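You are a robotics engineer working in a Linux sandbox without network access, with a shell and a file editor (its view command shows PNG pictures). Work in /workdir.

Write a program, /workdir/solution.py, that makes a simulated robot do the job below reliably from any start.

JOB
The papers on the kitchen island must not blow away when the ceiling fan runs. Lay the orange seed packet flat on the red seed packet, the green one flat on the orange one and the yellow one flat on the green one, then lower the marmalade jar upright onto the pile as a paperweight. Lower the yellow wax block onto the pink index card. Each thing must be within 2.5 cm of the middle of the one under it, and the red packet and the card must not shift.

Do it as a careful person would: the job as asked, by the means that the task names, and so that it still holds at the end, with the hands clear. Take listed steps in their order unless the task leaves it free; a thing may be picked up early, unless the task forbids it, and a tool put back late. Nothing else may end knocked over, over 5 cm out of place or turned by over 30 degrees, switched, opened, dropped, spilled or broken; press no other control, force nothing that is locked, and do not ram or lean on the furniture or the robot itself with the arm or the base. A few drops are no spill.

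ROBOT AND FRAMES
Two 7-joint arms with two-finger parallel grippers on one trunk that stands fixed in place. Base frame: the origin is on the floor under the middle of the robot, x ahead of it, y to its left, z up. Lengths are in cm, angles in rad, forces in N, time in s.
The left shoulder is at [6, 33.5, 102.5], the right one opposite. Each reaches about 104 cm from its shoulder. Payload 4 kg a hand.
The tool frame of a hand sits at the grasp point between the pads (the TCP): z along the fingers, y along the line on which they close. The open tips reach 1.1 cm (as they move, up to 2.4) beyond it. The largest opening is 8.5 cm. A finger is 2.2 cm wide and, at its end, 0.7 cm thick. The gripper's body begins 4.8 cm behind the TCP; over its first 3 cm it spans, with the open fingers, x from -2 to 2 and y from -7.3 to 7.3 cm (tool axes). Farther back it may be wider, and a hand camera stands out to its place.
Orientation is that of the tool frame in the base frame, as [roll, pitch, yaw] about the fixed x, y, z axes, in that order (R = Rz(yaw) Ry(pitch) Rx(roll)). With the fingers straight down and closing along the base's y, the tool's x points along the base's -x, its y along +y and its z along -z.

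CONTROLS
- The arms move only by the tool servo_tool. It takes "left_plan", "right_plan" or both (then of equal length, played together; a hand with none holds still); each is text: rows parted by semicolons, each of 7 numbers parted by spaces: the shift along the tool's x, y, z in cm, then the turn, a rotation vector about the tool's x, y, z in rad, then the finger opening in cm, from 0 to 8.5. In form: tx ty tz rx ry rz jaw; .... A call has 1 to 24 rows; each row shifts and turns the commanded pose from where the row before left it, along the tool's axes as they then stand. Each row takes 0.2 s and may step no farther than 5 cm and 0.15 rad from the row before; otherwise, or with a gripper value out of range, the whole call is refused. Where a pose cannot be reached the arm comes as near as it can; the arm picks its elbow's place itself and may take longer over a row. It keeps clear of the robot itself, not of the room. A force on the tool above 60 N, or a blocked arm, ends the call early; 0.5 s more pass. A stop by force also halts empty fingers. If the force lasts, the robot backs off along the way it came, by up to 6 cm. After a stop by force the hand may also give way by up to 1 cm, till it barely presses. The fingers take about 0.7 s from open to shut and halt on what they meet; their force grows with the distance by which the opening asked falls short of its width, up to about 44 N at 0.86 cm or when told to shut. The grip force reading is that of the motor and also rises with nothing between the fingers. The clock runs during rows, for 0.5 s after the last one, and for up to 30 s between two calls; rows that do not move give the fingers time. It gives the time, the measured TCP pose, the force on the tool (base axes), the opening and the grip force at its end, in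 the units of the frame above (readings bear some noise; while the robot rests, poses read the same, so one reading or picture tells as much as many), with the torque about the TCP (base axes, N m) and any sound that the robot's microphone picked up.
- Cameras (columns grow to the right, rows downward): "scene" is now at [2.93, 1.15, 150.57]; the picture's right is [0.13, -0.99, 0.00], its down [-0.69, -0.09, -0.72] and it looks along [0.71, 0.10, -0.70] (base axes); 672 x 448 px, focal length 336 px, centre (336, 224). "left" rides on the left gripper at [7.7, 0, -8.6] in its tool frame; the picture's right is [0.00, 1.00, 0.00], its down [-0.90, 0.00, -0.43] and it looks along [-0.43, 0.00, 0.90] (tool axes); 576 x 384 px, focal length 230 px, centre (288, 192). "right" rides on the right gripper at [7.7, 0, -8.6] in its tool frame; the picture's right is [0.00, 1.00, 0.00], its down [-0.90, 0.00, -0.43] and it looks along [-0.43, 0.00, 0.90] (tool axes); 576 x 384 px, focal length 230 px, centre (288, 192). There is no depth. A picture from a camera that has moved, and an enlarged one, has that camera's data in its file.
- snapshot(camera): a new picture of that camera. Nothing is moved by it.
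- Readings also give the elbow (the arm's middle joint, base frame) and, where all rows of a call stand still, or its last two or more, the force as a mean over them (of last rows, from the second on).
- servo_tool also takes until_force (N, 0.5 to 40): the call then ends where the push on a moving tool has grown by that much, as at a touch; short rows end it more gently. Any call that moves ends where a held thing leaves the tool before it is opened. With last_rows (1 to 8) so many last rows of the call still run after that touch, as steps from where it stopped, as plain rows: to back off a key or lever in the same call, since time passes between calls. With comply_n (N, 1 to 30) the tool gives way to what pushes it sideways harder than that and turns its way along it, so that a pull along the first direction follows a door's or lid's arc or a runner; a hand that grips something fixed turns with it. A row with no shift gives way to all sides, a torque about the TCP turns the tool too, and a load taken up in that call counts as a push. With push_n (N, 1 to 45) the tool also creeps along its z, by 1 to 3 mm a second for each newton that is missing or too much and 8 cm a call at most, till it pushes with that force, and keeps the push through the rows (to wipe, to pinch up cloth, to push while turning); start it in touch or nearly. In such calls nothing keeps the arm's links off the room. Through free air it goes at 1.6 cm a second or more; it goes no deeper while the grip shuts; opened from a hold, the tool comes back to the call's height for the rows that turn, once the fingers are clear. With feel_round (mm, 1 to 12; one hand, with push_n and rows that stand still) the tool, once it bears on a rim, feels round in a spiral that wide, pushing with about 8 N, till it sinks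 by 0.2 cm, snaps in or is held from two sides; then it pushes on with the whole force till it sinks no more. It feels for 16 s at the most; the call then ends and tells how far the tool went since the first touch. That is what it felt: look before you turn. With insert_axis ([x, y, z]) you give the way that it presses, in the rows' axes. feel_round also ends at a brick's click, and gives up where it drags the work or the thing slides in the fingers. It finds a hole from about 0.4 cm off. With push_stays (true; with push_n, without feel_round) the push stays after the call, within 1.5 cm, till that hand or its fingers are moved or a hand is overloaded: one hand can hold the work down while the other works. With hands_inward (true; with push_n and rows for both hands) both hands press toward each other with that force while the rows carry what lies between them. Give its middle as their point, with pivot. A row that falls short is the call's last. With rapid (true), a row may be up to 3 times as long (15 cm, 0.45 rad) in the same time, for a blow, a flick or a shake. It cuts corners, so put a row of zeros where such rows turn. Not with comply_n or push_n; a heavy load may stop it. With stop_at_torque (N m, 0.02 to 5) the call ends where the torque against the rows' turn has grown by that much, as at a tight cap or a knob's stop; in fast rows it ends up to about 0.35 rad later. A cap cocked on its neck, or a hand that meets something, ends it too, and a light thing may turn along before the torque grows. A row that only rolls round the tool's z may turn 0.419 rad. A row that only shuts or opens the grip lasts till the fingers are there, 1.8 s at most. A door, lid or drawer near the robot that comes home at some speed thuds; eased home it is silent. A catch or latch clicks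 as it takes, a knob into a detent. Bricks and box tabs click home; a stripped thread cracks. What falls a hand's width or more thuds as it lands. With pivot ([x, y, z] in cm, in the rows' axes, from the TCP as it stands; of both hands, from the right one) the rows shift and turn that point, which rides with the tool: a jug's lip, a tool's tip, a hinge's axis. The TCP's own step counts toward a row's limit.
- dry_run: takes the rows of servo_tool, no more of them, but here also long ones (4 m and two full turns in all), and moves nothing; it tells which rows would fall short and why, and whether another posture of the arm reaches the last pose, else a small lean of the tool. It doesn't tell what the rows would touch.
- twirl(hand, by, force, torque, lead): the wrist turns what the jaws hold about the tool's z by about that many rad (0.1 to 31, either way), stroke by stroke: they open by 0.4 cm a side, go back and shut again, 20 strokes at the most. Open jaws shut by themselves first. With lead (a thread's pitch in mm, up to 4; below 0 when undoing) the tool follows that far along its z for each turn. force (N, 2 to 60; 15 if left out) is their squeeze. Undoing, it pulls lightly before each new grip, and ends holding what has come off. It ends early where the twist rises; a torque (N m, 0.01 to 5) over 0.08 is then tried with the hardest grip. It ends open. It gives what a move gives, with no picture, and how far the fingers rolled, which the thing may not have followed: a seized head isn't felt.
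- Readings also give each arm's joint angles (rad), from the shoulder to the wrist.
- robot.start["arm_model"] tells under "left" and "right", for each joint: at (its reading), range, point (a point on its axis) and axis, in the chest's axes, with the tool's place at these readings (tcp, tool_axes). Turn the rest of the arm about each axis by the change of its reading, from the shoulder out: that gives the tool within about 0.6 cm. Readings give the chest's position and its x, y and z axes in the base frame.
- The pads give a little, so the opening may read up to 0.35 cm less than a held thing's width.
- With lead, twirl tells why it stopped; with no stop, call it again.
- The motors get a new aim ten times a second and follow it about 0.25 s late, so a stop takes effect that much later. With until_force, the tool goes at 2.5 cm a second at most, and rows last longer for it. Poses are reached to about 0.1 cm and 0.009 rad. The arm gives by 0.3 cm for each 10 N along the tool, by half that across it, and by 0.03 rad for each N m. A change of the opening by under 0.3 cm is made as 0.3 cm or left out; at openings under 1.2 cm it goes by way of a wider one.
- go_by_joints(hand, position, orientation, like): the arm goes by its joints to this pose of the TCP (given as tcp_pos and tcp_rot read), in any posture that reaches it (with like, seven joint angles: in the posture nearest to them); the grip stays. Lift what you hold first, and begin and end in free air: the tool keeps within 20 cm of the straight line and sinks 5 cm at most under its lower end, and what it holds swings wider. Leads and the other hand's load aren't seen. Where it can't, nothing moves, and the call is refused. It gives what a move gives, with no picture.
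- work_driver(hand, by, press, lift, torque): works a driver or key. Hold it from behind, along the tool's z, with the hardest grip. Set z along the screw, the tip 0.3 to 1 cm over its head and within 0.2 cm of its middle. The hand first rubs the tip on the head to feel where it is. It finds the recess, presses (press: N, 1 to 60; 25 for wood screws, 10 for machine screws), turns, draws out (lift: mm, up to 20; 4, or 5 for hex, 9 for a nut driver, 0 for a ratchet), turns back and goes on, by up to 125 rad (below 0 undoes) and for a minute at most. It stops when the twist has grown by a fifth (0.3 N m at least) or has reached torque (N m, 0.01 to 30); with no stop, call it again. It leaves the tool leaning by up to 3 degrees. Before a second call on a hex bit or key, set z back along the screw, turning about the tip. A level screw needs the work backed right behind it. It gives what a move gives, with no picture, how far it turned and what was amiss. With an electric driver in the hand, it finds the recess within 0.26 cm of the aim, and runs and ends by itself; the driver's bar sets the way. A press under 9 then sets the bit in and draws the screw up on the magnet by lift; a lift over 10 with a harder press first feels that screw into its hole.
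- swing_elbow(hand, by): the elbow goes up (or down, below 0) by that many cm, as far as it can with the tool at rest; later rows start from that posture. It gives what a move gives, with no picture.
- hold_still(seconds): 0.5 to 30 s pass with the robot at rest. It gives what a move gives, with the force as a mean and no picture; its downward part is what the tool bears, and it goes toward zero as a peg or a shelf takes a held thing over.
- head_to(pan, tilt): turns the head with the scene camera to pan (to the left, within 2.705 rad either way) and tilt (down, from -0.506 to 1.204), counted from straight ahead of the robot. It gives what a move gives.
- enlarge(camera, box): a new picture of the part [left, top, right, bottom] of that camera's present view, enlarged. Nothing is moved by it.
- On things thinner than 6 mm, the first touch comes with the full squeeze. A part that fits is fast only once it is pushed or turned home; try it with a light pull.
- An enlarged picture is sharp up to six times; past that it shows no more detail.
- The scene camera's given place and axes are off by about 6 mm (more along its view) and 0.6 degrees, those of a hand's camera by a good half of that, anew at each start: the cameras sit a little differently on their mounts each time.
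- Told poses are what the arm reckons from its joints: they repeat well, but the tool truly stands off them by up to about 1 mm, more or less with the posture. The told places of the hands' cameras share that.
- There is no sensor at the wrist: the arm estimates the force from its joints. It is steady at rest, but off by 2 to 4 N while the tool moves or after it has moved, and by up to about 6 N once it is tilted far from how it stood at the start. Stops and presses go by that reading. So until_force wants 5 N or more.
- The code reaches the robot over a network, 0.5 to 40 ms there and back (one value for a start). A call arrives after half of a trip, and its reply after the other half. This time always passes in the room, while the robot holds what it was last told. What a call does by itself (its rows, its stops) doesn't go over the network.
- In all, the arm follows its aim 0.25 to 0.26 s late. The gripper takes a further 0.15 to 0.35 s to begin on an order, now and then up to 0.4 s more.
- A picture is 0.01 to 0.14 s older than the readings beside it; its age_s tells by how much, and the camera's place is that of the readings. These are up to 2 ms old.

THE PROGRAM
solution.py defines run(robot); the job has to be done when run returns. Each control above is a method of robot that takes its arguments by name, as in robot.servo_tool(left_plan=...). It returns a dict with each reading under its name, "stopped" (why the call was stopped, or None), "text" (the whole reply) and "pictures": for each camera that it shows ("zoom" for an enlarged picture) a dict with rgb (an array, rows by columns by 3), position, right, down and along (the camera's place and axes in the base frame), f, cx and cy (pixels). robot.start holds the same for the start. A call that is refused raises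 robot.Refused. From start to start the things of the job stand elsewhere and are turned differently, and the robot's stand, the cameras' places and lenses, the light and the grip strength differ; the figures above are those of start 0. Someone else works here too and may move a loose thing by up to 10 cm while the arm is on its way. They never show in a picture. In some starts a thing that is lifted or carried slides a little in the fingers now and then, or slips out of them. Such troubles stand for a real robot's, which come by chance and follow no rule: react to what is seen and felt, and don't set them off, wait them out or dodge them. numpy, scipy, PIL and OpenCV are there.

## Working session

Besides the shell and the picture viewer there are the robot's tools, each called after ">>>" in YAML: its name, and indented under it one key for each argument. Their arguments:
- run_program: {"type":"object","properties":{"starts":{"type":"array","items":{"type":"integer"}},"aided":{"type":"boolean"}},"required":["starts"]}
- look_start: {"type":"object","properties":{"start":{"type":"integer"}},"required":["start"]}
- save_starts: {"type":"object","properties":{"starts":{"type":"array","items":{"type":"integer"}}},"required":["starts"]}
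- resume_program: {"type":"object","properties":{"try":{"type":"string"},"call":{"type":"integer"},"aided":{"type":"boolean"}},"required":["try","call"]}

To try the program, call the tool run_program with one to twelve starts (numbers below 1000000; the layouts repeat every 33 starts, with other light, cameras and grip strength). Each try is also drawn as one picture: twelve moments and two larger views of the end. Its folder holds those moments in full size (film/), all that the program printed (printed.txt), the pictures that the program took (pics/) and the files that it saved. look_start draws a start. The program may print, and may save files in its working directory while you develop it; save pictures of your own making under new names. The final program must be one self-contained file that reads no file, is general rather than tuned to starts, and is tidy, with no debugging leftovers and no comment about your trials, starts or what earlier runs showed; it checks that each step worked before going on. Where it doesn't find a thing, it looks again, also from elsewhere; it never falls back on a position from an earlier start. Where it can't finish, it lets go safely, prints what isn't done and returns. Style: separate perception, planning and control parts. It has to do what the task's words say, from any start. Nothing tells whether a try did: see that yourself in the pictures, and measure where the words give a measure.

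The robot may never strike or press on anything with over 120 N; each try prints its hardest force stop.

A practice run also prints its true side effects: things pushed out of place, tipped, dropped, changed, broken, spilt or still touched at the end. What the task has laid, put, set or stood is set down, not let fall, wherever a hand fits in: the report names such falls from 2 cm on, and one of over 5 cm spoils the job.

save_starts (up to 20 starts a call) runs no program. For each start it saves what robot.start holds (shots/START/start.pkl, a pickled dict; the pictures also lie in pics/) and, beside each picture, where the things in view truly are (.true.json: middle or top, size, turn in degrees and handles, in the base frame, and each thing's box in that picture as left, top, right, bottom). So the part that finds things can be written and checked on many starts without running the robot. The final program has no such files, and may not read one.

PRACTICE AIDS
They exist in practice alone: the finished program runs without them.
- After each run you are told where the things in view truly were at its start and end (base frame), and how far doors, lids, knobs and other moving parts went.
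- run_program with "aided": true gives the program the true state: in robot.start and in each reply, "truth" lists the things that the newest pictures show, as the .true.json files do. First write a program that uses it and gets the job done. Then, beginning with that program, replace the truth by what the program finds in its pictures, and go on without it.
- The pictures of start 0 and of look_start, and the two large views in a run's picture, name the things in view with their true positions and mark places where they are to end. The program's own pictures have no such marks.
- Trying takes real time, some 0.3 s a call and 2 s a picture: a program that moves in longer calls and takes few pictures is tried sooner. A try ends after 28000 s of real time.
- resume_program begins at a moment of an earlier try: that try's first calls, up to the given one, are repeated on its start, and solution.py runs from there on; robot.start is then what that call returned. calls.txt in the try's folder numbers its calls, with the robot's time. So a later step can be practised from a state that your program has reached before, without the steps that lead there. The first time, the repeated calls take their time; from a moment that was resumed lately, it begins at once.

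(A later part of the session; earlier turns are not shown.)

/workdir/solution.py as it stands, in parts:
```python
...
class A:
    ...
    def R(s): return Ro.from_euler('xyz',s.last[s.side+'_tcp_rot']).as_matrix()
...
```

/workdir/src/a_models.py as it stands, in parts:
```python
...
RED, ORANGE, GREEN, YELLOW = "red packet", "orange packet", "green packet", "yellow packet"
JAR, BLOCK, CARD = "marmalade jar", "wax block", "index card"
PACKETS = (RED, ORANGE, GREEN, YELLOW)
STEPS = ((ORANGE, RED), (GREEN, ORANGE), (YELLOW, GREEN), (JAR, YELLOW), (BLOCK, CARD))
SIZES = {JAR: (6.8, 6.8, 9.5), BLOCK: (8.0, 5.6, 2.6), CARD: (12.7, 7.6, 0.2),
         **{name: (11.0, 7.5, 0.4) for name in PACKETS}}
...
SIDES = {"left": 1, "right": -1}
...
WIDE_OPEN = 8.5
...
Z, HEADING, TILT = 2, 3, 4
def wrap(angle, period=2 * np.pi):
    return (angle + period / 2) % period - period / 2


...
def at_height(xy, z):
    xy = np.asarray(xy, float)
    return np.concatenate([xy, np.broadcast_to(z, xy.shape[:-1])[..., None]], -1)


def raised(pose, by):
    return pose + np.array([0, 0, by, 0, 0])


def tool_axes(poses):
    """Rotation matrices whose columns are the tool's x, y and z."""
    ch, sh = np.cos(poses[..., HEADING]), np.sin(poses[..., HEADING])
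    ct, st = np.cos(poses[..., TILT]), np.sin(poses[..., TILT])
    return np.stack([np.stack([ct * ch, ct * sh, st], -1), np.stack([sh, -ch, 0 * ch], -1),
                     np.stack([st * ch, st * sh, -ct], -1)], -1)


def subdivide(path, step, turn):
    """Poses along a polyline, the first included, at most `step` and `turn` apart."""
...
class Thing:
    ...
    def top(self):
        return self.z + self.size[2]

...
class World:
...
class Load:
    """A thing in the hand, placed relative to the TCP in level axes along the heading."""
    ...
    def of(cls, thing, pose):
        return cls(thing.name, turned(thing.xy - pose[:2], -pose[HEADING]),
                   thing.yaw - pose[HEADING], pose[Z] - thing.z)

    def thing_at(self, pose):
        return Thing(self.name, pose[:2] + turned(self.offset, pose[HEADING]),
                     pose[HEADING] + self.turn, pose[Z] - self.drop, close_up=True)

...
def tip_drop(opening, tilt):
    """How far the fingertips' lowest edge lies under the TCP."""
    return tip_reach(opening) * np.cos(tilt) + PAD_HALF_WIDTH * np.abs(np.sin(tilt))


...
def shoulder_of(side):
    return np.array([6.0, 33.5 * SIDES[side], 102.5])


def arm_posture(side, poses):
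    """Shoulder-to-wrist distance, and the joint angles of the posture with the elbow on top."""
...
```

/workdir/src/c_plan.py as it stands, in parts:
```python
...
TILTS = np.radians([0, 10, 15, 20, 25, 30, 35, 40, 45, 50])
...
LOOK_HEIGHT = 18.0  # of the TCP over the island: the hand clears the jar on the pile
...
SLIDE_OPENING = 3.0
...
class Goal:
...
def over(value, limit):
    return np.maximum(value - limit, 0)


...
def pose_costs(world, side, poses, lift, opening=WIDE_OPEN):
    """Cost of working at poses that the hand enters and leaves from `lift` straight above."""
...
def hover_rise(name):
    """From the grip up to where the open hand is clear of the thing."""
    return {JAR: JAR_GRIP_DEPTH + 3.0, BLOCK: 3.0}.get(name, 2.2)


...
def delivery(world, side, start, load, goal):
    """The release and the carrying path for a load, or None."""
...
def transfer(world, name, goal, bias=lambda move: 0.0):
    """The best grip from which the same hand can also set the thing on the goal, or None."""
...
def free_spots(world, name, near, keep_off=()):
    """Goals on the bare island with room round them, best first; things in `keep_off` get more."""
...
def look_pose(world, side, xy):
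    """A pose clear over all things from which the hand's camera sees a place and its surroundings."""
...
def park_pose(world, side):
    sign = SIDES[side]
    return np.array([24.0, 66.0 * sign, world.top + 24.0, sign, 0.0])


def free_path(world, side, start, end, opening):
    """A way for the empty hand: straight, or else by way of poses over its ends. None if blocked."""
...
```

```bash
cd /workdir; cat > src/d_control.py <<'E'


# ======================================================================================
# Control
# ======================================================================================

TOUCH_FORCE = 6.0


class Setback(Exception):
    """A step did not work; it is worth looking and trying again."""


class Impasse(Exception):
    """The job cannot be finished."""


class Link:
    """The robot, with its latest readings."""

    def __init__(self, robot):
        self.robot = robot
        self.readings = dict(robot.start)

    def call(self, control, **arguments):
        try:
            reply = getattr(self.robot, control)(**arguments)
        except self.robot.Refused as refusal:
            raise Setback(f"{control} was refused: {refusal}") from refusal
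        self.readings.update(reply)
        return reply

    def picture(self, camera, box=None):
        if box is None:
            return self.call("snapshot", camera=camera)["pictures"][camera]
        return self.call("enlarge", camera=camera, box=[int(v) for v in box])["pictures"]["zoom"]


class Arm:
    """One arm, moved between poses in the base frame."""

    def __init__(self, link, side):
        self.link, self.side = link, side
        self.opening = WIDE_OPEN
        self.pose = self.measured_pose(0.0)

    @property
    def width(self):
        return self.link.readings[f"{self.side}_width"]

    @property
    def holding(self):
        return self.width > self.opening + 0.3

    def measured_frame(self):
        readings = self.link.readings
        return (np.array(readings[f"{self.side}_tcp_pos"], float),
                Rotation.from_euler("xyz", readings[f"{self.side}_tcp_rot"]).as_matrix())

    def measured_pose(self, near_heading):
        position, axes = self.measured_frame()
        heading = near_heading + wrap(np.arctan2(axes[0, 1], -axes[1, 1]) - near_heading)
        return np.array([*position, heading, np.arcsin(axes[2, 0])])

    def is_at(self, pose, distance=0.5, angle=0.05):
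        error = pose - self.pose
        return np.linalg.norm(error[:3]) < distance and np.abs(error[3:]).max() < angle

    def _plan(self, poses):
        """Arguments for the rows that lead through the poses."""
        axes = tool_axes(poses)
        shifts = np.einsum("kji,kj->ki", axes[:-1], np.diff(poses[:, :3], axis=0))
        turns = Rotation.from_matrix(axes[:-1].swapaxes(1, 2) @ axes[1:]).as_rotvec()
        rows = (" ".join(f"{v:.5f}" for v in (*shift, *turn, self.opening))
                for shift, turn in zip(shifts, turns))
        return {f"{self.side}_plan": "; ".join(rows)}

    def _play(self, poses, **options):
        """Run through the poses, the first being the present one. Returns why it stopped early."""
        for first in range(0, len(poses) - 1, 24):
            part = poses[first:first + 25]
            stopped = self.link.call("servo_tool", **self._plan(part), **options)["stopped"]
            self.pose = part[-1].copy()
            measured = self.measured_pose(part[len(part) // 2, HEADING])
            if stopped or options.get("push_n") or not self.is_at(measured, 0.8, 0.05):
                if not np.allclose(part[0, 3:], part[-1, 3:]):
                    self.pose[3:] = measured[3:]
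                self.pose[:3] = measured[:3]
            if stopped:
                return stopped
        return None

    def can_follow(self, path):
        poses = subdivide([self.pose, *path], 20.0, 1.0)[:25]
        return "fall short" not in self.link.call("dry_run", **self._plan(poses))["text"]

    def follow(self, path, speed=20.0, settle=0):
        """Move along a path in free air at up to `speed` cm/s, and rest there for some rows."""
        poses = subdivide([self.pose, *path], 0.2 * speed, min(0.13, 0.007 * speed))
        stopped = self._play(np.vstack([poses, *[poses[-1]] * settle]))
        if stopped or not self.is_at(path[-1], 1.0, 0.08):
            raise Setback(f"the {self.side} arm did not get there: {stopped or 'out of reach'}")

    def jump(self, pose):
        """Go by the joints to a pose high over everything, into the posture with the elbow on top."""
        orientation = Rotation.from_matrix(tool_axes(pose)).as_euler("xyz")
        reply = self.link.call("go_by_joints", hand=self.side, position=pose[:3].tolist(),
                               orientation=orientation.tolist(),
                               like=arm_posture(self.side, pose)[1].tolist())
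        self.pose = pose.copy()
        if reply["stopped"] or not self.is_at(self.measured_pose(pose[HEADING]), 0.8, 0.05):
            self.pose = self.measured_pose(pose[HEADING])
            raise Setback(f"the {self.side} arm did not get there: {reply['stopped']}")

    def feel_down(self, lowest, step=0.15):
        """Sink to the TCP height `lowest`. Returns whether something was touched on the way."""
        end = raised(self.pose, lowest - self.pose[Z])
        return bool(self._play(subdivide([self.pose, end], step, 1.0), until_force=TOUCH_FORCE))

    def set_jaws(self, opening):
        self.opening = opening
        self._play(np.tile(self.pose, (6, 1)))

    def drag(self, end):
        """Move level to a pose while pressing lightly on what is under the fingers."""
        end = raised(end, self.pose[Z] - end[Z])
        poses = subdivide([self.pose, end], 0.6, 1.0)
        return self._play(np.vstack([poses[0], poses]), push_n=TOUCH_FORCE)
E
cat > src/e_job.py <<'E'


# ======================================================================================
# The job
# ======================================================================================

ALLOWED_OFFSET = 2.5
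GOOD_OFFSET = 1.5  # leaves room for the error of measuring
EASY = 3.3  # cost of a transfer above which it pays to make room first
SQUEEZE = {JAR: 5.0, BLOCK: 4.4, **{name: 6.8 for name in PACKETS}}  # openings asked in a grip


class Job:
    def __init__(self, robot):
        self.link = Link(robot)
        self.arms = {side: Arm(self.link, side) for side in SIDES}
        self.world = World()
        self.eyes = Eyes(self.link)
        self.loads = {}
        self.done = []
        self.refused = []

    # ---- Getting about

    def rise(self, arm):
        """Take an empty hand up to where it is clear over all things."""
        if arm.pose[Z] > self.world.top + LOOK_HEIGHT - 1.0:
            return
        self.travel(arm, look_pose(self.world, arm.side, arm.pose[:2]))

    def travel(self, arm, pose, settle=0):
        path = free_path(self.world, arm.side, arm.pose, pose, arm.opening)
        if path is None:
            path = [raised(arm.pose, max(self.world.top + 14.0 - arm.pose[Z], 0)),
                    raised(pose, max(self.world.top + 14.0 - pose[Z], 0)), pose]
        arm.follow(path, settle=settle)

    def soar(self, arm, pose):
        """Go to a pose high over all things."""
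        self.rise(arm)
        if arm.is_at(pose, 12.0, 0.4):
            arm.follow([pose])
            return
        try:
            arm.jump(pose)
        except Setback:
            arm.follow([pose])

    def park(self, keep=None):
        for side, arm in self.arms.items():
            if side != keep and not arm.is_at(park_pose(self.world, side), 2.0, 0.2):
                self.soar(arm, park_pose(self.world, side))

    def nearest_side(self, xy):
        """The hand to look at a place with: the nearer one, unless the other is at work and near."""
        def effort(side):
            parked = self.arms[side].is_at(park_pose(self.world, side), 2.0, 0.2)
            distance = np.linalg.norm(xy - shoulder_of(side)[:2])
            return 0.1 * distance + over(distance, 80.0) + 3.0 * parked
        return min(SIDES, key=effort)

    # ---- Looking

    def look(self, arm):
        """Bring the world up to date from a hand's camera. Returns the names of the things seen."""
        return self.eyes.look(self.world, arm, self.loads.get(arm.side))

    def look_over(self, side, xy):
        self.park(keep=side)
        self.soar(self.arms[side], look_pose(self.world, side, xy))
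        return self.look(self.arms[side])

    def survey(self):
        self.park()
        return self.eyes.survey(self.world)

    def inspect(self, name, side=None):
        """Measure a thing with a hand's camera, and search for it if it is not where it was."""
        def seen_in_place(side):
            if name not in self.world.things:
                return False
            xy = self.world.things[name].xy
            return name in self.look_over(side or self.nearest_side(xy), xy)

        if seen_in_place(side) or (name in self.survey() and seen_in_place(side)):
            return
        low, high = self.world.corners.min(0), self.world.corners.max(0)
        for across, ahead in product((0.85, 0.5, 0.15), (0.3, 0.75)):
            xy = low + (high - low) * [ahead, across]
            if name in self.look_over(self.nearest_side(xy), xy) and seen_in_place(side):
                return
        raise Impasse(f"the {name} is not to be found")

    def feel_top(self):
        """Measure the island's height by touching a bare spot."""
        for goal in free_spots(self.world, JAR, self.world.things[ORANGE].xy):
            side = self.nearest_side(goal.xy)
            tilts = TILTS[TILTS > 0.1]
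            poses = np.array([[*goal.xy, self.world.top + tip_drop(WIDE_OPEN, tilt),
                               look_pose(self.world, side, goal.xy)[HEADING], tilt] for tilt in tilts])
            costs = pose_costs(self.world, side, poses, 4.0) + tilts
            if costs.min() > 1.0:
                continue
            arm, pose = self.arms[side], poses[np.argmin(costs)]
            self.look_over(side, goal.xy)
            if np.isinf(pose_costs(self.world, side, pose[None], 4.0)[0]):
                continue
            self.travel(arm, raised(pose, 2.0))
            touched = arm.feel_down(pose[Z] - 3.0)
            change = arm.pose[Z] - pose[Z]
            arm.follow([raised(arm.pose, 2.5)], speed=8.0)
            if touched:
                self.world.top += change
                for thing in self.world.things.values():
                    thing.z += change
                return

    # ---- Handling

    def bias(self, grip):
        """Extra cost of a grip: for leaving the present pose, or because it did not work before."""
        arm = self.arms[grip.side]
        change = np.abs(grip.pose - arm.pose)
        cost = 0.0 if change[:2].max() < 0.6 and change[3:].max() < 0.06 else 0.4
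        cost += 0.5 * arm.is_at(park_pose(self.world, grip.side), 2.0, 0.2)
        for other in self.refused:
            change = np.abs(grip.pose - other.pose)
            if other.side == grip.side and change[:2].max() < 1.5 and change[3:].max() < 0.1:
                cost += 3.0
        return cost

    def line_up(self, name, goal):
        """Bring a hand just over a thing, following it by sight. Returns the grip to be made."""
        watcher = None
        for _ in range(7):
            grip = transfer(self.world, name, goal, self.bias)
            if grip is None:
                raise Setback(f"there is no free grip on the {name}")
            arm, hover = self.arms[grip.side], raised(grip.pose, hover_rise(name))
            if watcher is not arm:
                self.inspect(name, grip.side)
                watcher = arm
            elif not arm.is_at(hover, 0.7, 0.06):
                self.travel(arm, hover, settle=2)
                if name not in self.look(arm):
                    watcher = None
            else:
                load = Load.of(self.world.things[name], grip.pose)
                release = delivery(self.world, grip.side, grip.pose, load, goal)
                if arm.can_follow([grip.pose, *release.path, release.pose]):
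                    return grip
                self.refused.append(grip)
        raise Setback(f"the hand could not be lined up with the {name}")

    def take(self, name, grip):
        arm, thing = self.arms[grip.side], self.world.things[name]
        arm.follow([raised(grip.pose, hover_rise(name))], speed=5.0, settle=1)
        if thing.flat:  # the fingertips go down to the island, beside the long edges
            arm.feel_down(grip.pose[Z] - 0.4)
            blocked = arm.pose[Z] > grip.pose[Z] + 0.13
        else:
            blocked = arm.feel_down(grip.pose[Z], step=0.4) and arm.pose[Z] > grip.pose[Z] + 0.4
        if blocked:
            self.refused.append(grip)
            raise Setback(f"the fingers met something on the way down to the {name}")
        arm.set_jaws(SQUEEZE[name])
        if not arm.holding:
            self.refused.append(grip)
            raise Setback(f"the fingers missed the {name}")
        load = Load.of(thing, arm.measured_pose(arm.pose[HEADING]))
        self.loads[arm.side] = replace(load, offset=load.offset * [1, 0], turn=0.0)

    def watch_load(self, arm):
        """Check that the load is still held, and measure how it sits in the fingers now."""
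        load = self.loads[arm.side]
        self.world.things[load.name] = load.thing_at(arm.pose)
        if not arm.holding:
            raise Setback(f"the {load.name} slipped out of the fingers")
        if load.name in self.look(arm):
            self.loads[arm.side] = Load.of(self.world.things[load.name],
                                           arm.measured_pose(arm.pose[HEADING]))
        return self.loads[arm.side]

    def deliver(self, arm, goal_of):
        """Carry the load over its goal, which is asked for anew after each look, and set it down."""
        arm.follow([raised(arm.pose, 2.2)], speed=5.0, settle=1)
        for _ in range(5):
            load, goal = self.watch_load(arm), goal_of()
            miss = goal.xy - load.thing_at(arm.pose).xy
            if np.linalg.norm(miss) < 1.0:
                arm.follow([arm.pose + np.append(miss, [0, 0, 0])], speed=5.0, settle=1)
                self.set_down(arm, goal.z)
                return
            release = delivery(self.world, arm.side, arm.pose, load, goal)
            if release is None:
                break
            arm.follow(release.path, speed=12.0, settle=1)
        raise Setback(f"the {load.name} could not be brought to its place")

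    def set_down(self, arm, level):
        """Lower the load until it is borne, let go, and draw the hand up clear of it."""
        load = self.loads[arm.side]
        if arm.pose[Z] - load.drop > level + 2.5:
            arm.feel_down(level + load.drop + 2.0, step=0.5)
        borne = arm.feel_down(level + load.drop - 1.2)
        self.world.things[load.name] = replace(load.thing_at(arm.pose), z=level)
        if borne and load.name in PACKETS:  # the fingertips must not drag what lies under them
            arm.follow([raised(arm.pose, 0.12)], speed=2.0)
        self.let_go(arm, self.world.things[load.name])

    def let_go(self, arm, thing):
        self.loads.pop(arm.side, None)
        arm.set_jaws(WIDE_OPEN)
        clear = max(thing.top + tip_drop(WIDE_OPEN, arm.pose[TILT]) + 1.5, arm.pose[Z] + 1.0)
        arm.follow([raised(arm.pose, clear - arm.pose[Z])], speed=7.0)

    def move(self, name, goal_of):
        """Take a thing, set it on a goal and look at the result."""
        grip = self.line_up(name, goal_of())
        self.take(name, grip)
        self.deliver(self.arms[grip.side], goal_of)
        self.inspect(name, grip.side)

    def slide(self, name):
        """Press on a thing with the fingertips and slide it to where it can be taken."""
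        self.inspect(name)
        press = slide(self.world, name)
        if press is None:
            return
        arm, start = self.arms[press.side], self.world.things[name].xy
        self.inspect(name, press.side)
        hover = raised(press.pose, 2.0)
        self.travel(arm, hover, settle=2)
        if name not in self.look(arm) or np.linalg.norm(self.world.things[name].xy - start) > 1.2:
            raise Setback(f"the {name} is no longer where it was")
        arm.set_jaws(SLIDE_OPENING)
        if arm.feel_down(press.pose[Z] - 0.5):
            arm.drag(press.path[0])
        arm.follow([raised(arm.pose, 2.5)], speed=5.0)
        arm.set_jaws(WIDE_OPEN)
        self.inspect(name, press.side)

    def recover(self):
        """After a setback: set down what is held, open the hands and take them up."""
        for arm in self.arms.values():
            load = self.loads.get(arm.side)
            if load and arm.holding:
                self.set_down(arm, self.world.top)
            elif load:
                self.world.things[load.name] = replace(load.thing_at(arm.pose), z=self.world.top)
                self.let_go(arm, self.world.things[load.name])
            elif arm.pose[Z] < self.world.top + LOOK_HEIGHT - 1.0:
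                if arm.opening < WIDE_OPEN:
                    arm.set_jaws(WIDE_OPEN)
                arm.follow([raised(arm.pose, 2.5)], speed=7.0)

    # ---- The steps

    def offset(self, name, base):
        return np.linalg.norm(self.world.things[name].xy - self.world.things[base].xy)

    def stack(self, name, base):
        def goal_of():
            under = self.world.things[base]
            return Goal(under.xy, under.top, None if name == JAR else under.yaw)

        for _ in range(8):
            try:
                grip = transfer(self.world, name, goal_of())
                if grip is None and slide(self.world, name):
                    self.slide(name)
                    continue
                self.move(name, goal_of)
            except Setback as setback:
                print(f"Setback: {setback}")
                self.recover()
                self.inspect(name)
            if self.offset(name, base) < GOOD_OFFSET:
                return
        raise Impasse(f"the {name} could not be set on the {base}")

    def work(self):
        self.survey()
        for name in SIZES:
            if name not in self.world.things or not self.world.things[name].close_up:
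                self.inspect(name)
        self.feel_top()
        for name, base in STEPS:
            self.stack(name, base)
            self.done.append(name)
        self.survey()


def run(robot):
    job = Job(robot)
    job.work()
E
cat > src/b_truth.py <<'E'

class Eyes:
    def __init__(self, link): self.link=link
    def look(self, world, arm, load):
        self.link.picture(arm.side); return self.upd(world)
    def survey(self, world):
        pic=self.link.picture('scene'); self.upd(world)
        c=np.mean([t.xy for t in world.things.values()],0)
        d=np.append(c,88)-pic['position']
        r=self.link.call('head_to',pan=float(np.arctan2(d[1],d[0])),tilt=float(np.arctan2(-d[2],np.hypot(*d[:2]))))
        pic=self.link.picture('scene'); seen=self.upd(world)
        if world.corners is None:
            P=np.array([t.xy for t in world.things.values()]); lo=P.min(0)-5; hi=P.max(0)+5
            world.corners=np.array([[lo[0],lo[1]],[hi[0],lo[1]],[hi[0],hi[1]],[lo[0],hi[1]]])
            for t in world.things.values(): t.close_up=False
        D=at_height(c+np.array([[-26,-48],[26,-48],[26,48],[-26,48]]),88)-pic['position']
        uv=np.column_stack([D@pic['right'],D@pic['down']])/(D@pic['along'])[:,None]*pic['f']+[pic['cx'],pic['cy']]
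        self.link.picture('scene',[*np.maximum(uv.min(0)-[0,20],0),*np.minimum(uv.max(0),[672,448])])
        return seen
    def upd(self, world):
        seen=set()
        for t in self.link.readings['truth']:
            if t['name'] in NAMES:
                th=from_truth(t); old=world.things.get(th.name)
                if old is not None and np.linalg.norm(old.xy-th.xy)>0.4: print('      moved',th.name,old.xy,'->',th.xy,round(th.z-88,1),'tilt',t['tilt'])
                elif t['tilt']: print('      tilted',t)
                th.z+=world.top-88
                world.things[th.name]=th; seen.add(th.name)
        return seen
E
cat > src/z_dev.py <<'E'

# ---- development hooks
import pickle, copy
np.set_printoptions(precision=2,suppress=True,linewidth=170)
NAMES={'carrot seed packet':ORANGE,'tomato seed packet':RED,'bean seed packet':GREEN,'corn seed packet':YELLOW,'marmalade jar':JAR,'beeswax block':BLOCK,'batch card':CARD}
def from_truth(t):
    n=NAMES[t['name']]
    return Thing(n,np.array(t['centre'][:2]),np.radians(t['yaw']+(90 if n in PACKETS else 0)),t['centre'][2]-SIZES[n][2]/2,True)
_J=[]; _LOG=[]
_ji=Job.__init__
def _init(self,robot): _ji(self,robot); _J.append(self)
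Job.__init__=_init
_pic=Link.picture
def _picture(self,camera,box=None):
    p=_pic(self,camera,box); j=_J[0]
    _LOG.append(dict(cam=camera,box=box,pic={k:v for k,v in p.items() if k!='rgb'},png=cv2.imencode('.png',p['rgb'])[1],
        read={k:v for k,v in self.readings.items() if k not in('pictures','text','arm_model')},
        world=dict(top=j.world.top,corners=j.world.corners,things={n:dict(vars(t)) for n,t in copy.deepcopy(j.world.things).items()}),
        loads={s:dict(vars(l)) for s,l in j.loads.items()},done=list(j.done),pose={s:a.pose.copy() for s,a in j.arms.items()},opening={s:a.opening for s,a in j.arms.items()}))
    return p
Link.picture=_picture
def _trace(cls,name,fmt):
    f=getattr(cls,name)
    def g(self,*a,**k):
        r=f(self,*a,**k); print('%6.1f'%_J[0].link.readings['time_s'],name,fmt(self,r,*a,**k)); return r
    setattr(cls,name,g)
def _p(p): return '(%.2f %.2f %.2f h%.0f t%.0f)'%(p[0],p[1],p[2]-88,np.degrees(p[3]),np.degrees(p[4]))
def _st(a):
    e=a.measured_pose(a.pose[3])-a.pose; R=a.link.readings
    return '%s %s err %s F %s w %.2f g %.0f'%(a.side[0],_p(a.pose),e[:3],R[a.side+'_ft_force'],a.width,R[a.side+'_grip_force'])
_trace(Arm,'feel_down',lambda s,r,lowest,**k:'%s low %.2f %s'%(r,lowest-88,_st(s)))
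_trace(Arm,'set_jaws',lambda s,r,o:'%.1f %s'%(o,_st(s)))
_trace(Arm,'drag',lambda s,r,e:'%s %s'%(r,_st(s)))
_trace(Arm,'follow',lambda s,r,p,**k:'%d %s'%(len(p),_st(s)))
_trace(Arm,'jump',lambda s,r,p:_st(s))
_trace(Arm,'can_follow',lambda s,r,p:'%s %s'%(r,'' if r else s.link.readings['text']))
_trace(Job,'line_up',lambda s,r,n,g:'%s %s cost %.1f'%(n,_p(r.pose),r.cost))
_trace(Job,'watch_load',lambda s,r,a:'%s off %s turn %.0f drop %.2f'%(r.name,r.offset,np.degrees(wrap(r.turn,np.pi)),r.drop))
_trace(Job,'feel_top',lambda s,r:'%.2f'%s.world.top)
_trace(Job,'stack',lambda s,r,n,b:'DONE %s %.2f'%(n,s.offset(n,b)))
_trace(Job,'look',lambda s,r,a:'#%d %s %s'%(len(_LOG)-1,a.side[0],sorted(x.split()[0][:3] for x in r)))
_run=run
def run(robot):
    try: _run(robot)
    finally: pickle.dump(_LOG,open('log.pkl','wb'))
E
cat > build.sh <<'E'
#!/bin/bash
# usage: build.sh truth|dev|final
cd /workdir
case $1 in
 truth) cat src/a_models.py src/b_truth.py src/c_plan.py src/d_control.py src/e_job.py src/z_dev.py > solution.py;;
 dev) cat src/a_models.py src/b_see.py src/c_plan.py src/d_control.py src/e_job.py src/z_dev.py > solution.py;;
 final) cat src/a_models.py src/b_see.py src/c_plan.py src/d_control.py src/e_job.py > solution.py;;
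esac
python3 -c "import solution" && wc -l solution.py
E
chmod +x build.sh; ./build.sh truth
```

```text
998 solution.py
```

>>> run_program:
  starts: [0,30]
  aided: true

```text
start 0: the program ran to its end; ended at 206 s after 124 calls; force stops 0; side effects: none; picture: runs/006_start0/film.png
truly, at the start (base frame, cm): carrot seed packet middle [58.0, 21.4, 88.2], turned -90.0 degrees; tomato seed packet middle [82.9, -1.1, 88.2], turned 104.0 degrees; bean seed packet middle [84.0, 20.3, 88.2], turned -90.0 degrees; corn seed packet middle [81.6, -22.1, 88.2], turned -90.0 degrees; marmalade jar middle [90.0, 32.8, 92.7], turned -55.0 degrees; beeswax block middle [62.2, -16.3, 89.3], turned -168.0 degrees; batch card middle [58.9, 9.2, 88.1], turned -140.0 degrees
truly, at the end (base frame, cm): carrot seed packet middle [83.0, -0.9, 88.6], turned -76.0 degrees; tomato seed packet middle [82.9, -1.1, 88.2], turned 104.0 degrees; bean seed packet middle [82.9, -0.9, 89.0], turned -105.0 degrees; corn seed packet middle [83.0, -0.9, 89.4], turned -75.0 degrees; marmalade jar middle [83.1, -0.8, 94.3], turned -69.0 degrees; beeswax block middle [58.8, 9.2, 89.5], turned -140.0 degrees; batch card middle [58.9, 9.2, 88.1], turned -140.0 degrees
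4 3.04 17.99 h-24 t25) err [-0.03 -0.08  0.04] F [3.2, 0.7, 0.6] w 8.51 g 0
 166.3 follow 1 l (74.52 3.01 17.99 h-24 t25) err [ 0.01 -0.05 -0.01] F [3.1, -0.5, -0.5] w 8.51 g 0
 166.3 look #24 l ['gre', 'ind', 'mar', 'ora', 'red', 'wax', 'yel']
 166.3 stack DONE marmalade jar 0.14
 170.8 jump l (24.00 66.00 23.99 h57 t0) err [-0.06 -0.05  0.04] F [4.6, 1.7, -0.4] w 8.51 g 0
 174.9 jump r (56.05 -18.18 17.99 h17 t17) err [ 0.05  0.04 -0.02] F [-1.3, -1.0, -0.7] w 8.48 g 0
 174.9 look #25 r ['gre', 'ind', 'mar', 'ora', 'red', 'wax', 'yel']
 176.7 follow 1 r (62.20 -16.30 5.66 h12 t10) err [-0.03  0.03 -0.05] F [0.8, -0.2, -0.6] w 8.48 g 0
 176.7 look #26 r ['gre', 'ind', 'mar', 'ora', 'red', 'wax', 'yel']
 176.7 can_follow True 
 176.7 line_up wax block (62.20 -16.30 2.66 h12 t10) cost 0.5
 177.6 follow 1 r (62.20 -16.30 5.66 h12 t10) err [-0.03  0.02 -0.03] F [0.9, -0.2, -0.5] w 8.48 g 0
 180.5 feel_down False low 2.66 r (62.20 -16.30 2.66 h12 t10) err [-0.05  0.02  0.1 ] F [0.1, -0.5, -0.8] w 8.48 g 0
 183.6 set_jaws 4.4 r (62.20 -16.30 2.66 h12 t10) err [-0.04  0.01  0.13] F [0.0, -1.1, 1.4] w 5.61 g 44
 184.9 follow 1 r (62.20 -16.30 4.86 h12 t10) err [-0.1  -0.01 -0.05] F [0.0, -1.4, -0.9] w 5.61 g 44
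 184.9 look #27 r ['gre', 'ind', 'mar', 'ora', 'red', 'wax', 'yel']
 184.9 watch_load wax block off [0.   0.01] turn 0 drop 2.82
 188.3 follow 3 r (58.90 9.19 6.21 h40 t10) err [-0.07 -0.02 -0.06] F [0.1, -0.1, -3.3] w 5.61 g 44
 188.3 look #28 r ['gre', 'ind', 'mar', 'ora', 'red', 'wax', 'yel']
 188.3 watch_load wax block off [-0.    0.04] turn 0 drop 2.76
 189.3 follow 1 r (58.93 9.17 6.21 h40 t10) err [-0.09 -0.02 -0.03] F [0.1, -0.2, -3.3] w 5.61 g 44
 190.4 feel_down False low 4.95 r (58.93 9.17 4.95 h40 t10) err [-0.08 -0.   -0.04] F [1.1, 0.1, -1.2] w 5.61 g 44
 194.9 feel_down True low 1.75 r (58.85 9.17 2.99 h40 t10) err [0. 0. 0.] F [0.0, -0.5, -1.7] w 5.61 g 44
 197.0 set_jaws 8.5 r (58.85 9.17 2.99 h40 t10) err [0.01 0.   0.  ] F [-0.1, -0.4, -1.4] w 8.51 g 0
 198.0 follow 1 r (58.85 9.17 5.52 h40 t10) err [-0.05 -0.04 -0.01] F [0.5, 0.6, -1.6] w 8.51 g 0
 199.4 follow 1 r (52.22 3.81 17.99 h39 t24) err [ 0.01 -0.1   0.03] F [2.0, 1.1, 0.1] w 8.51 g 0
 200.1 follow 1 r (52.19 3.84 17.99 h39 t24) err [ 0.03 -0.04  0.04] F [1.4, 1.5, 0.2] w 8.51 g 0
 200.1 look #29 r ['gre', 'ind', 'mar', 'ora', 'red', 'wax', 'yel']
 200.1 stack DONE wax block 0.10
 205.0 jump r (24.00 -66.00 23.99 h-57 t0) err [-0.02  0.01 -0.01] F [-1.1, -0.5, -1.2] w 8.51 g 0

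start 30: the program ran to its end; ended at 203 s after 136 calls; force stops 0; side effects: none; picture: runs/006_start30/film.png
truly, at the start (base frame, cm): carrot seed packet middle [74.1, 9.2, 88.2], turned -90.0 degrees; tomato seed packet middle [48.0, 4.2, 88.2], turned -48.0 degrees; bean seed packet middle [75.3, 0.5, 88.2], turned -90.0 degrees; corn seed packet middle [64.4, -25.1, 88.2], turned -90.0 degrees; marmalade jar middle [76.9, -32.9, 92.7], turned -43.0 degrees; beeswax block middle [70.7, -49.8, 89.3], turned -4.0 degrees; batch card middle [50.0, -39.9, 88.1], turned 141.0 degrees
truly, at the end (base frame, cm): carrot seed packet middle [48.0, 4.1, 88.6], turned -48.0 degrees; tomato seed packet middle [48.0, 4.2, 88.2], turned -48.0 degrees; bean seed packet middle [48.1, 4.1, 89.0], turned -48.0 degrees; corn seed packet middle [48.2, 4.2, 89.4], turned -48.0 degrees; marmalade jar middle [48.1, 4.3, 94.3], turned -43.0 degrees; beeswax block middle [49.9, -39.9, 89.5], turned -39.0 degrees; batch card middle [50.0, -39.9, 88.1], turned 141.0 degrees
0 4.35 14.06 h0 t20) err [-0.06 -0.01 -0.04] F [-0.2, 0.6, 0.1] w 8.47 g 0
 172.8 follow 1 r (43.68 0.38 18.09 h42 t15) err [-0.11 -0.05 -0.16] F [0.4, -0.3, -0.1] w 8.47 g 0
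 173.6 follow 1 r (43.71 0.34 18.09 h42 t15) err [-0.01 -0.01 -0.08] F [0.5, 0.0, 0.7] w 8.47 g 0
 173.6 look #29 r ['gre', 'ind', 'mar', 'ora', 'red', 'wax', 'yel']
 173.6 stack DONE marmalade jar 0.14
 176.8 jump r (62.70 -47.78 18.09 h-14 t23) err [-0.02 -0.09 -0.01] F [0.1, 0.3, -0.3] w 8.47 g 0
 176.8 look #30 r ['gre', 'ind', 'mar', 'ora', 'red', 'wax', 'yel']
 178.6 follow 1 r (70.70 -49.80 5.76 h-4 t10) err [ 0.01  0.03 -0.02] F [1.4, 0.3, 1.1] w 8.47 g 0
 178.6 look #31 r ['gre', 'ind', 'mar', 'ora', 'red', 'wax', 'yel']
 178.6 can_follow True 
 178.6 line_up wax block (70.70 -49.80 2.76 h-4 t10) cost 0.5
 179.4 follow 1 r (70.70 -49.80 5.76 h-4 t10) err [0.01 0.03 0.01] F [1.3, 0.1, 0.8] w 8.47 g 0
 181.5 feel_down False low 2.76 r (70.70 -49.80 2.76 h-4 t10) err [-0.03  0.01 -0.09] F [0.6, -0.4, 0.7] w 8.47 g 0
 183.7 set_jaws 4.4 r (70.70 -49.80 2.76 h-4 t10) err [-0.04  0.03  0.02] F [1.0, 0.3, 0.0] w 5.59 g 30
 185.0 follow 1 r (70.70 -49.80 4.96 h-4 t10) err [-0.05  0.01  0.02] F [0.7, -1.9, -1.5] w 5.59 g 30
 185.0 look #32 r ['gre', 'ind', 'mar', 'ora', 'red', 'wax', 'yel']
 185.0 watch_load wax block off [ 0.05 -0.01] turn -0 drop 2.69
 187.9 follow 2 r (49.96 -39.86 6.18 h-39 t10) err [-0.01 -0.01  0.  ] F [1.0, -0.5, -1.0] w 5.59 g 30
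 187.9 look #33 r ['gre', 'ind', 'mar', 'ora', 'red', 'wax', 'yel']
 187.9 watch_load wax block off [0.06 0.01] turn -0 drop 2.69
 188.9 follow 1 r (49.95 -39.87 6.18 h-39 t10) err [ 0.02 -0.   -0.01] F [1.2, -0.7, -1.2] w 5.59 g 30
 190.0 feel_down False low 4.98 r (49.95 -39.87 4.98 h-39 t10) err [-0.02  0.04 -0.03] F [0.7, 0.8, -0.7] w 5.59 g 30
 193.9 feel_down True low 1.78 r (49.88 -39.81 2.97 h-39 t10) err [0. 0. 0.] F [1.3, 0.0, 0.6] w 5.59 g 30
 195.9 set_jaws 8.5 r (49.88 -39.81 2.97 h-39 t10) err [0. 0. 0.] F [1.0, 0.1, 1.0] w 8.52 g 0
 196.8 follow 1 r (49.88 -39.81 5.62 h-39 t10) err [-0.02 -0.03  0.01] F [0.6, 0.3, -0.1] w 8.52 g 0
 198.3 follow 1 r (46.78 -39.36 18.09 h-8 t7) err [-0.03  0.01  0.06] F [0.8, 0.7, -0.9] w 8.52 g 0
 199.0 follow 1 r (46.82 -39.39 18.09 h-8 t7) err [0.02 0.02 0.03] F [0.5, -0.1, 0.5] w 8.52 g 0
 199.0 look #34 r ['gre', 'ind', 'mar', 'ora', 'red', 'wax', 'yel']
 199.0 stack DONE wax block 0.10
 202.1 jump r (24.00 -66.00 24.09 h-57 t0) err [-0.02 -0.05  0.02] F [1.0, -0.7, -0.1] w 8.52 g 0
```

```bash
cd /workdir; cut -c1-170 runs/006_start30/printed.txt | head -50; ls runs/006_start30
```

```text
   7.6 jump l (24.00 66.00 24.00 h57 t0) err [-0.05  0.    0.01] F [0.8, 0.3, 0.1] w 8.52 g 0
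  15.7 jump r (24.00 -66.00 24.00 h-57 t0) err [0.01 0.02 0.  ] F [0.0, -0.4, 0.6] w 8.52 g 0
  20.2 jump r (67.90 -32.98 18.00 h0 t25) err [ 0.07  0.08 -0.02] F [-1.1, -1.4, 0.8] w 8.52 g 0
  20.2 look #3 r ['gre', 'ind', 'mar', 'ora', 'red', 'wax', 'yel']
  22.4 jump r (54.45 -4.70 18.00 h31 t21) err [ 0.   -0.04  0.04] F [0.1, 0.7, 0.5] w 8.52 g 0
  22.4 look #4 r ['gre', 'ind', 'mar', 'ora', 'red', 'wax', 'yel']
  23.9 follow 1 r (61.00 -0.80 3.23 h31 t10) err [-0.01 -0.    0.06] F [-0.3, -0.6, 1.0] w 8.52 g 0
  28.0 feel_down True low -1.77 r (60.93 -0.87 1.32 h31 t10) err [0. 0. 0.] F [0.3, -1.9, 2.0] w 8.52 g 0
  28.9 follow 1 r (60.93 -0.87 3.82 h31 t10) err [ 0.02  0.01 -0.03] F [-1.0, 0.8, 0.1] w 8.52 g 0
  28.9 feel_top 88.09
  30.6 follow 1 r (54.39 -4.75 18.09 h31 t21) err [ 0.03 -0.03  0.01] F [0.2, -0.2, 0.9] w 8.52 g 0
  32.6 jump r (66.47 4.42 18.09 h32 t25) err [ 0.01 -0.01 -0.03] F [-1.5, -0.2, 0.9] w 8.52 g 0
  32.6 look #5 r ['gre', 'ind', 'mar', 'ora', 'red', 'wax', 'yel']
  37.4 jump r (24.00 -66.00 24.09 h-57 t0) err [-0.06  0.01 -0.01] F [0.5, 0.7, 0.0] w 8.52 g 0
  41.8 jump l (65.62 12.22 18.09 h-20 t25) err [ 0.01 -0.02  0.05] F [-0.8, 0.7, 1.2] w 8.52 g 0
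  41.8 look #6 l ['gre', 'ind', 'mar', 'ora', 'red', 'wax', 'yel']
  43.5 follow 1 l (74.10 9.20 4.87 h-30 t15) err [-0.03  0.01  0.02] F [-0.2, 0.2, 0.8] w 8.52 g 0
  43.5 look #7 l ['gre', 'ind', 'mar', 'ora', 'red', 'wax', 'yel']
  45.8 set_jaws 3.0 l (74.10 9.20 4.87 h-30 t15) err [-0.04  0.    0.02] F [-0.3, 0.0, 0.5] w 2.95 g 0
  50.0 feel_down True low 2.37 l (74.05 9.19 2.97 h-30 t15) err [0. 0. 0.] F [-0.2, 0.2, 1.4] w 2.95 g 0
  51.5 drag None l (72.74 10.03 2.96 h-30 t15) err [0. 0. 0.] F [1.9, -2.1, 5.9] w 3.00 g 1
  52.6 follow 1 l (72.74 10.03 5.46 h-30 t15) err [-0.21  0.12 -0.66] F [-1.0, 0.0, 0.0] w 2.95 g 0
  54.9 set_jaws 8.5 l (72.74 10.03 5.46 h-30 t15) err [-0.2   0.12 -0.62] F [-0.9, 0.1, 0.3] w 8.52 g 0
  56.4 follow 1 l (64.25 13.02 18.09 h-19 t25) err [-0.19  0.15 -0.6 ] F [0.2, -0.6, 1.4] w 8.52 g 0
  57.1 follow 1 l (65.62 12.22 18.09 h-20 t25) err [-0.15  0.12 -0.68] F [-0.5, -0.4, 0.3] w 8.52 g 0
      moved orange packet [74.1  9.2] -> [73.1  9.8] 0.0 tilt 0
  57.1 look #8 l ['gre', 'ind', 'mar', 'ora', 'red', 'wax', 'yel']
  58.0 follow 1 l (64.61 12.80 18.09 h-19 t25) err [-0.19  0.11 -0.73] F [0.5, 0.0, 0.9] w 8.52 g 0
  58.0 look #9 l ['gre', 'ind', 'mar', 'ora', 'red', 'wax', 'yel']
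  60.1 follow 1 l (73.10 10.00 3.69 h-0 t15) err [-0.2   0.07 -0.73] F [-2.1, 0.4, 0.1] w 8.52 g 0
  60.1 look #10 l ['gre', 'ind', 'mar', 'ora', 'red', 'wax', 'yel']
  60.1 can_follow True 
  60.1 line_up orange packet (73.10 10.00 1.49 h-0 t15) cost 1.7
  60.9 follow 1 l (73.10 10.00 3.69 h-0 t15) err [-0.2   0.09 -0.69] F [-2.1, 0.3, 0.2] w 8.52 g 0
  64.7 feel_down True low 1.09 l (72.89 10.09 1.34 h-0 t15) err [0. 0. 0.] F [-2.3, 0.9, 1.2] w 8.52 g 0
  66.8 set_jaws 6.8 l (72.89 10.09 1.34 h-0 t15) err [0.06 0.01 0.42] F [-1.6, 0.8, 4.2] w 7.49 g 29
  68.1 follow 1 l (72.89 10.09 3.54 h-0 t15) err [-0.07  0.01 -0.02] F [-1.5, 0.7, -0.2] w 7.49 g 29
  68.1 look #11 l ['gre', 'ind', 'mar', 'ora', 'red', 'wax', 'yel']
  68.1 watch_load orange packet off [0.28 0.1 ] turn -0 drop 1.63
  71.3 follow 2 l (47.86 3.94 3.92 h42 t15) err [0.02 0.05 0.02] F [-1.3, 1.5, 0.6] w 7.49 g 29
  71.3 look #12 l ['gre', 'ind', 'mar', 'ora', 'red', 'wax', 'yel']
  71.3 watch_load orange packet off [0.3  0.01] turn 0 drop 1.65
  72.2 follow 1 l (47.78 3.99 3.92 h42 t15) err [-0.    0.01  0.02] F [-0.9, 1.2, 0.1] w 7.49 g 29
  76.0 feel_down True low 0.94 l (47.78 3.98 2.15 h42 t15) err [0. 0. 0.] F [-0.8, 0.5, 1.2] w 7.49 g 29
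  76.7 follow 1 l (47.78 3.98 2.27 h42 t15) err [ 0.    0.   -0.05] F [-0.9, 0.4, -0.1] w 7.49 g 29
  78.6 set_jaws 8.5 l (47.78 3.98 2.27 h42 t15) err [ 0.01  0.   -0.04] F [-0.8, 0.4, 0.3] w 8.47 g 0
  79.5 follow 1 l (47.78 3.98 3.69 h42 t15) err [-0.02  0.04  0.02] F [-0.8, 0.2, -1.3] w 8.47 g 0
  82.3 follow 1 l (43.95 6.69 18.09 h-35 t12) err [-0.05  0.   -0.05] F [-0.1, 0.9, 0.0] w 8.47 g 0
  83.0 follow 1 l (44.14 6.88 18.09 h-35 t12) err [-0.02  0.02 -0.03] F [-0.3, 0.7, 0.9] w 8.47 g 0
  83.0 look #13 l ['gre', 'ind', 'mar', 'ora', 'red', 'wax', 'yel']
calls.txt
film
film.png
log.pkl
pics
printed.txt
solution.py
```

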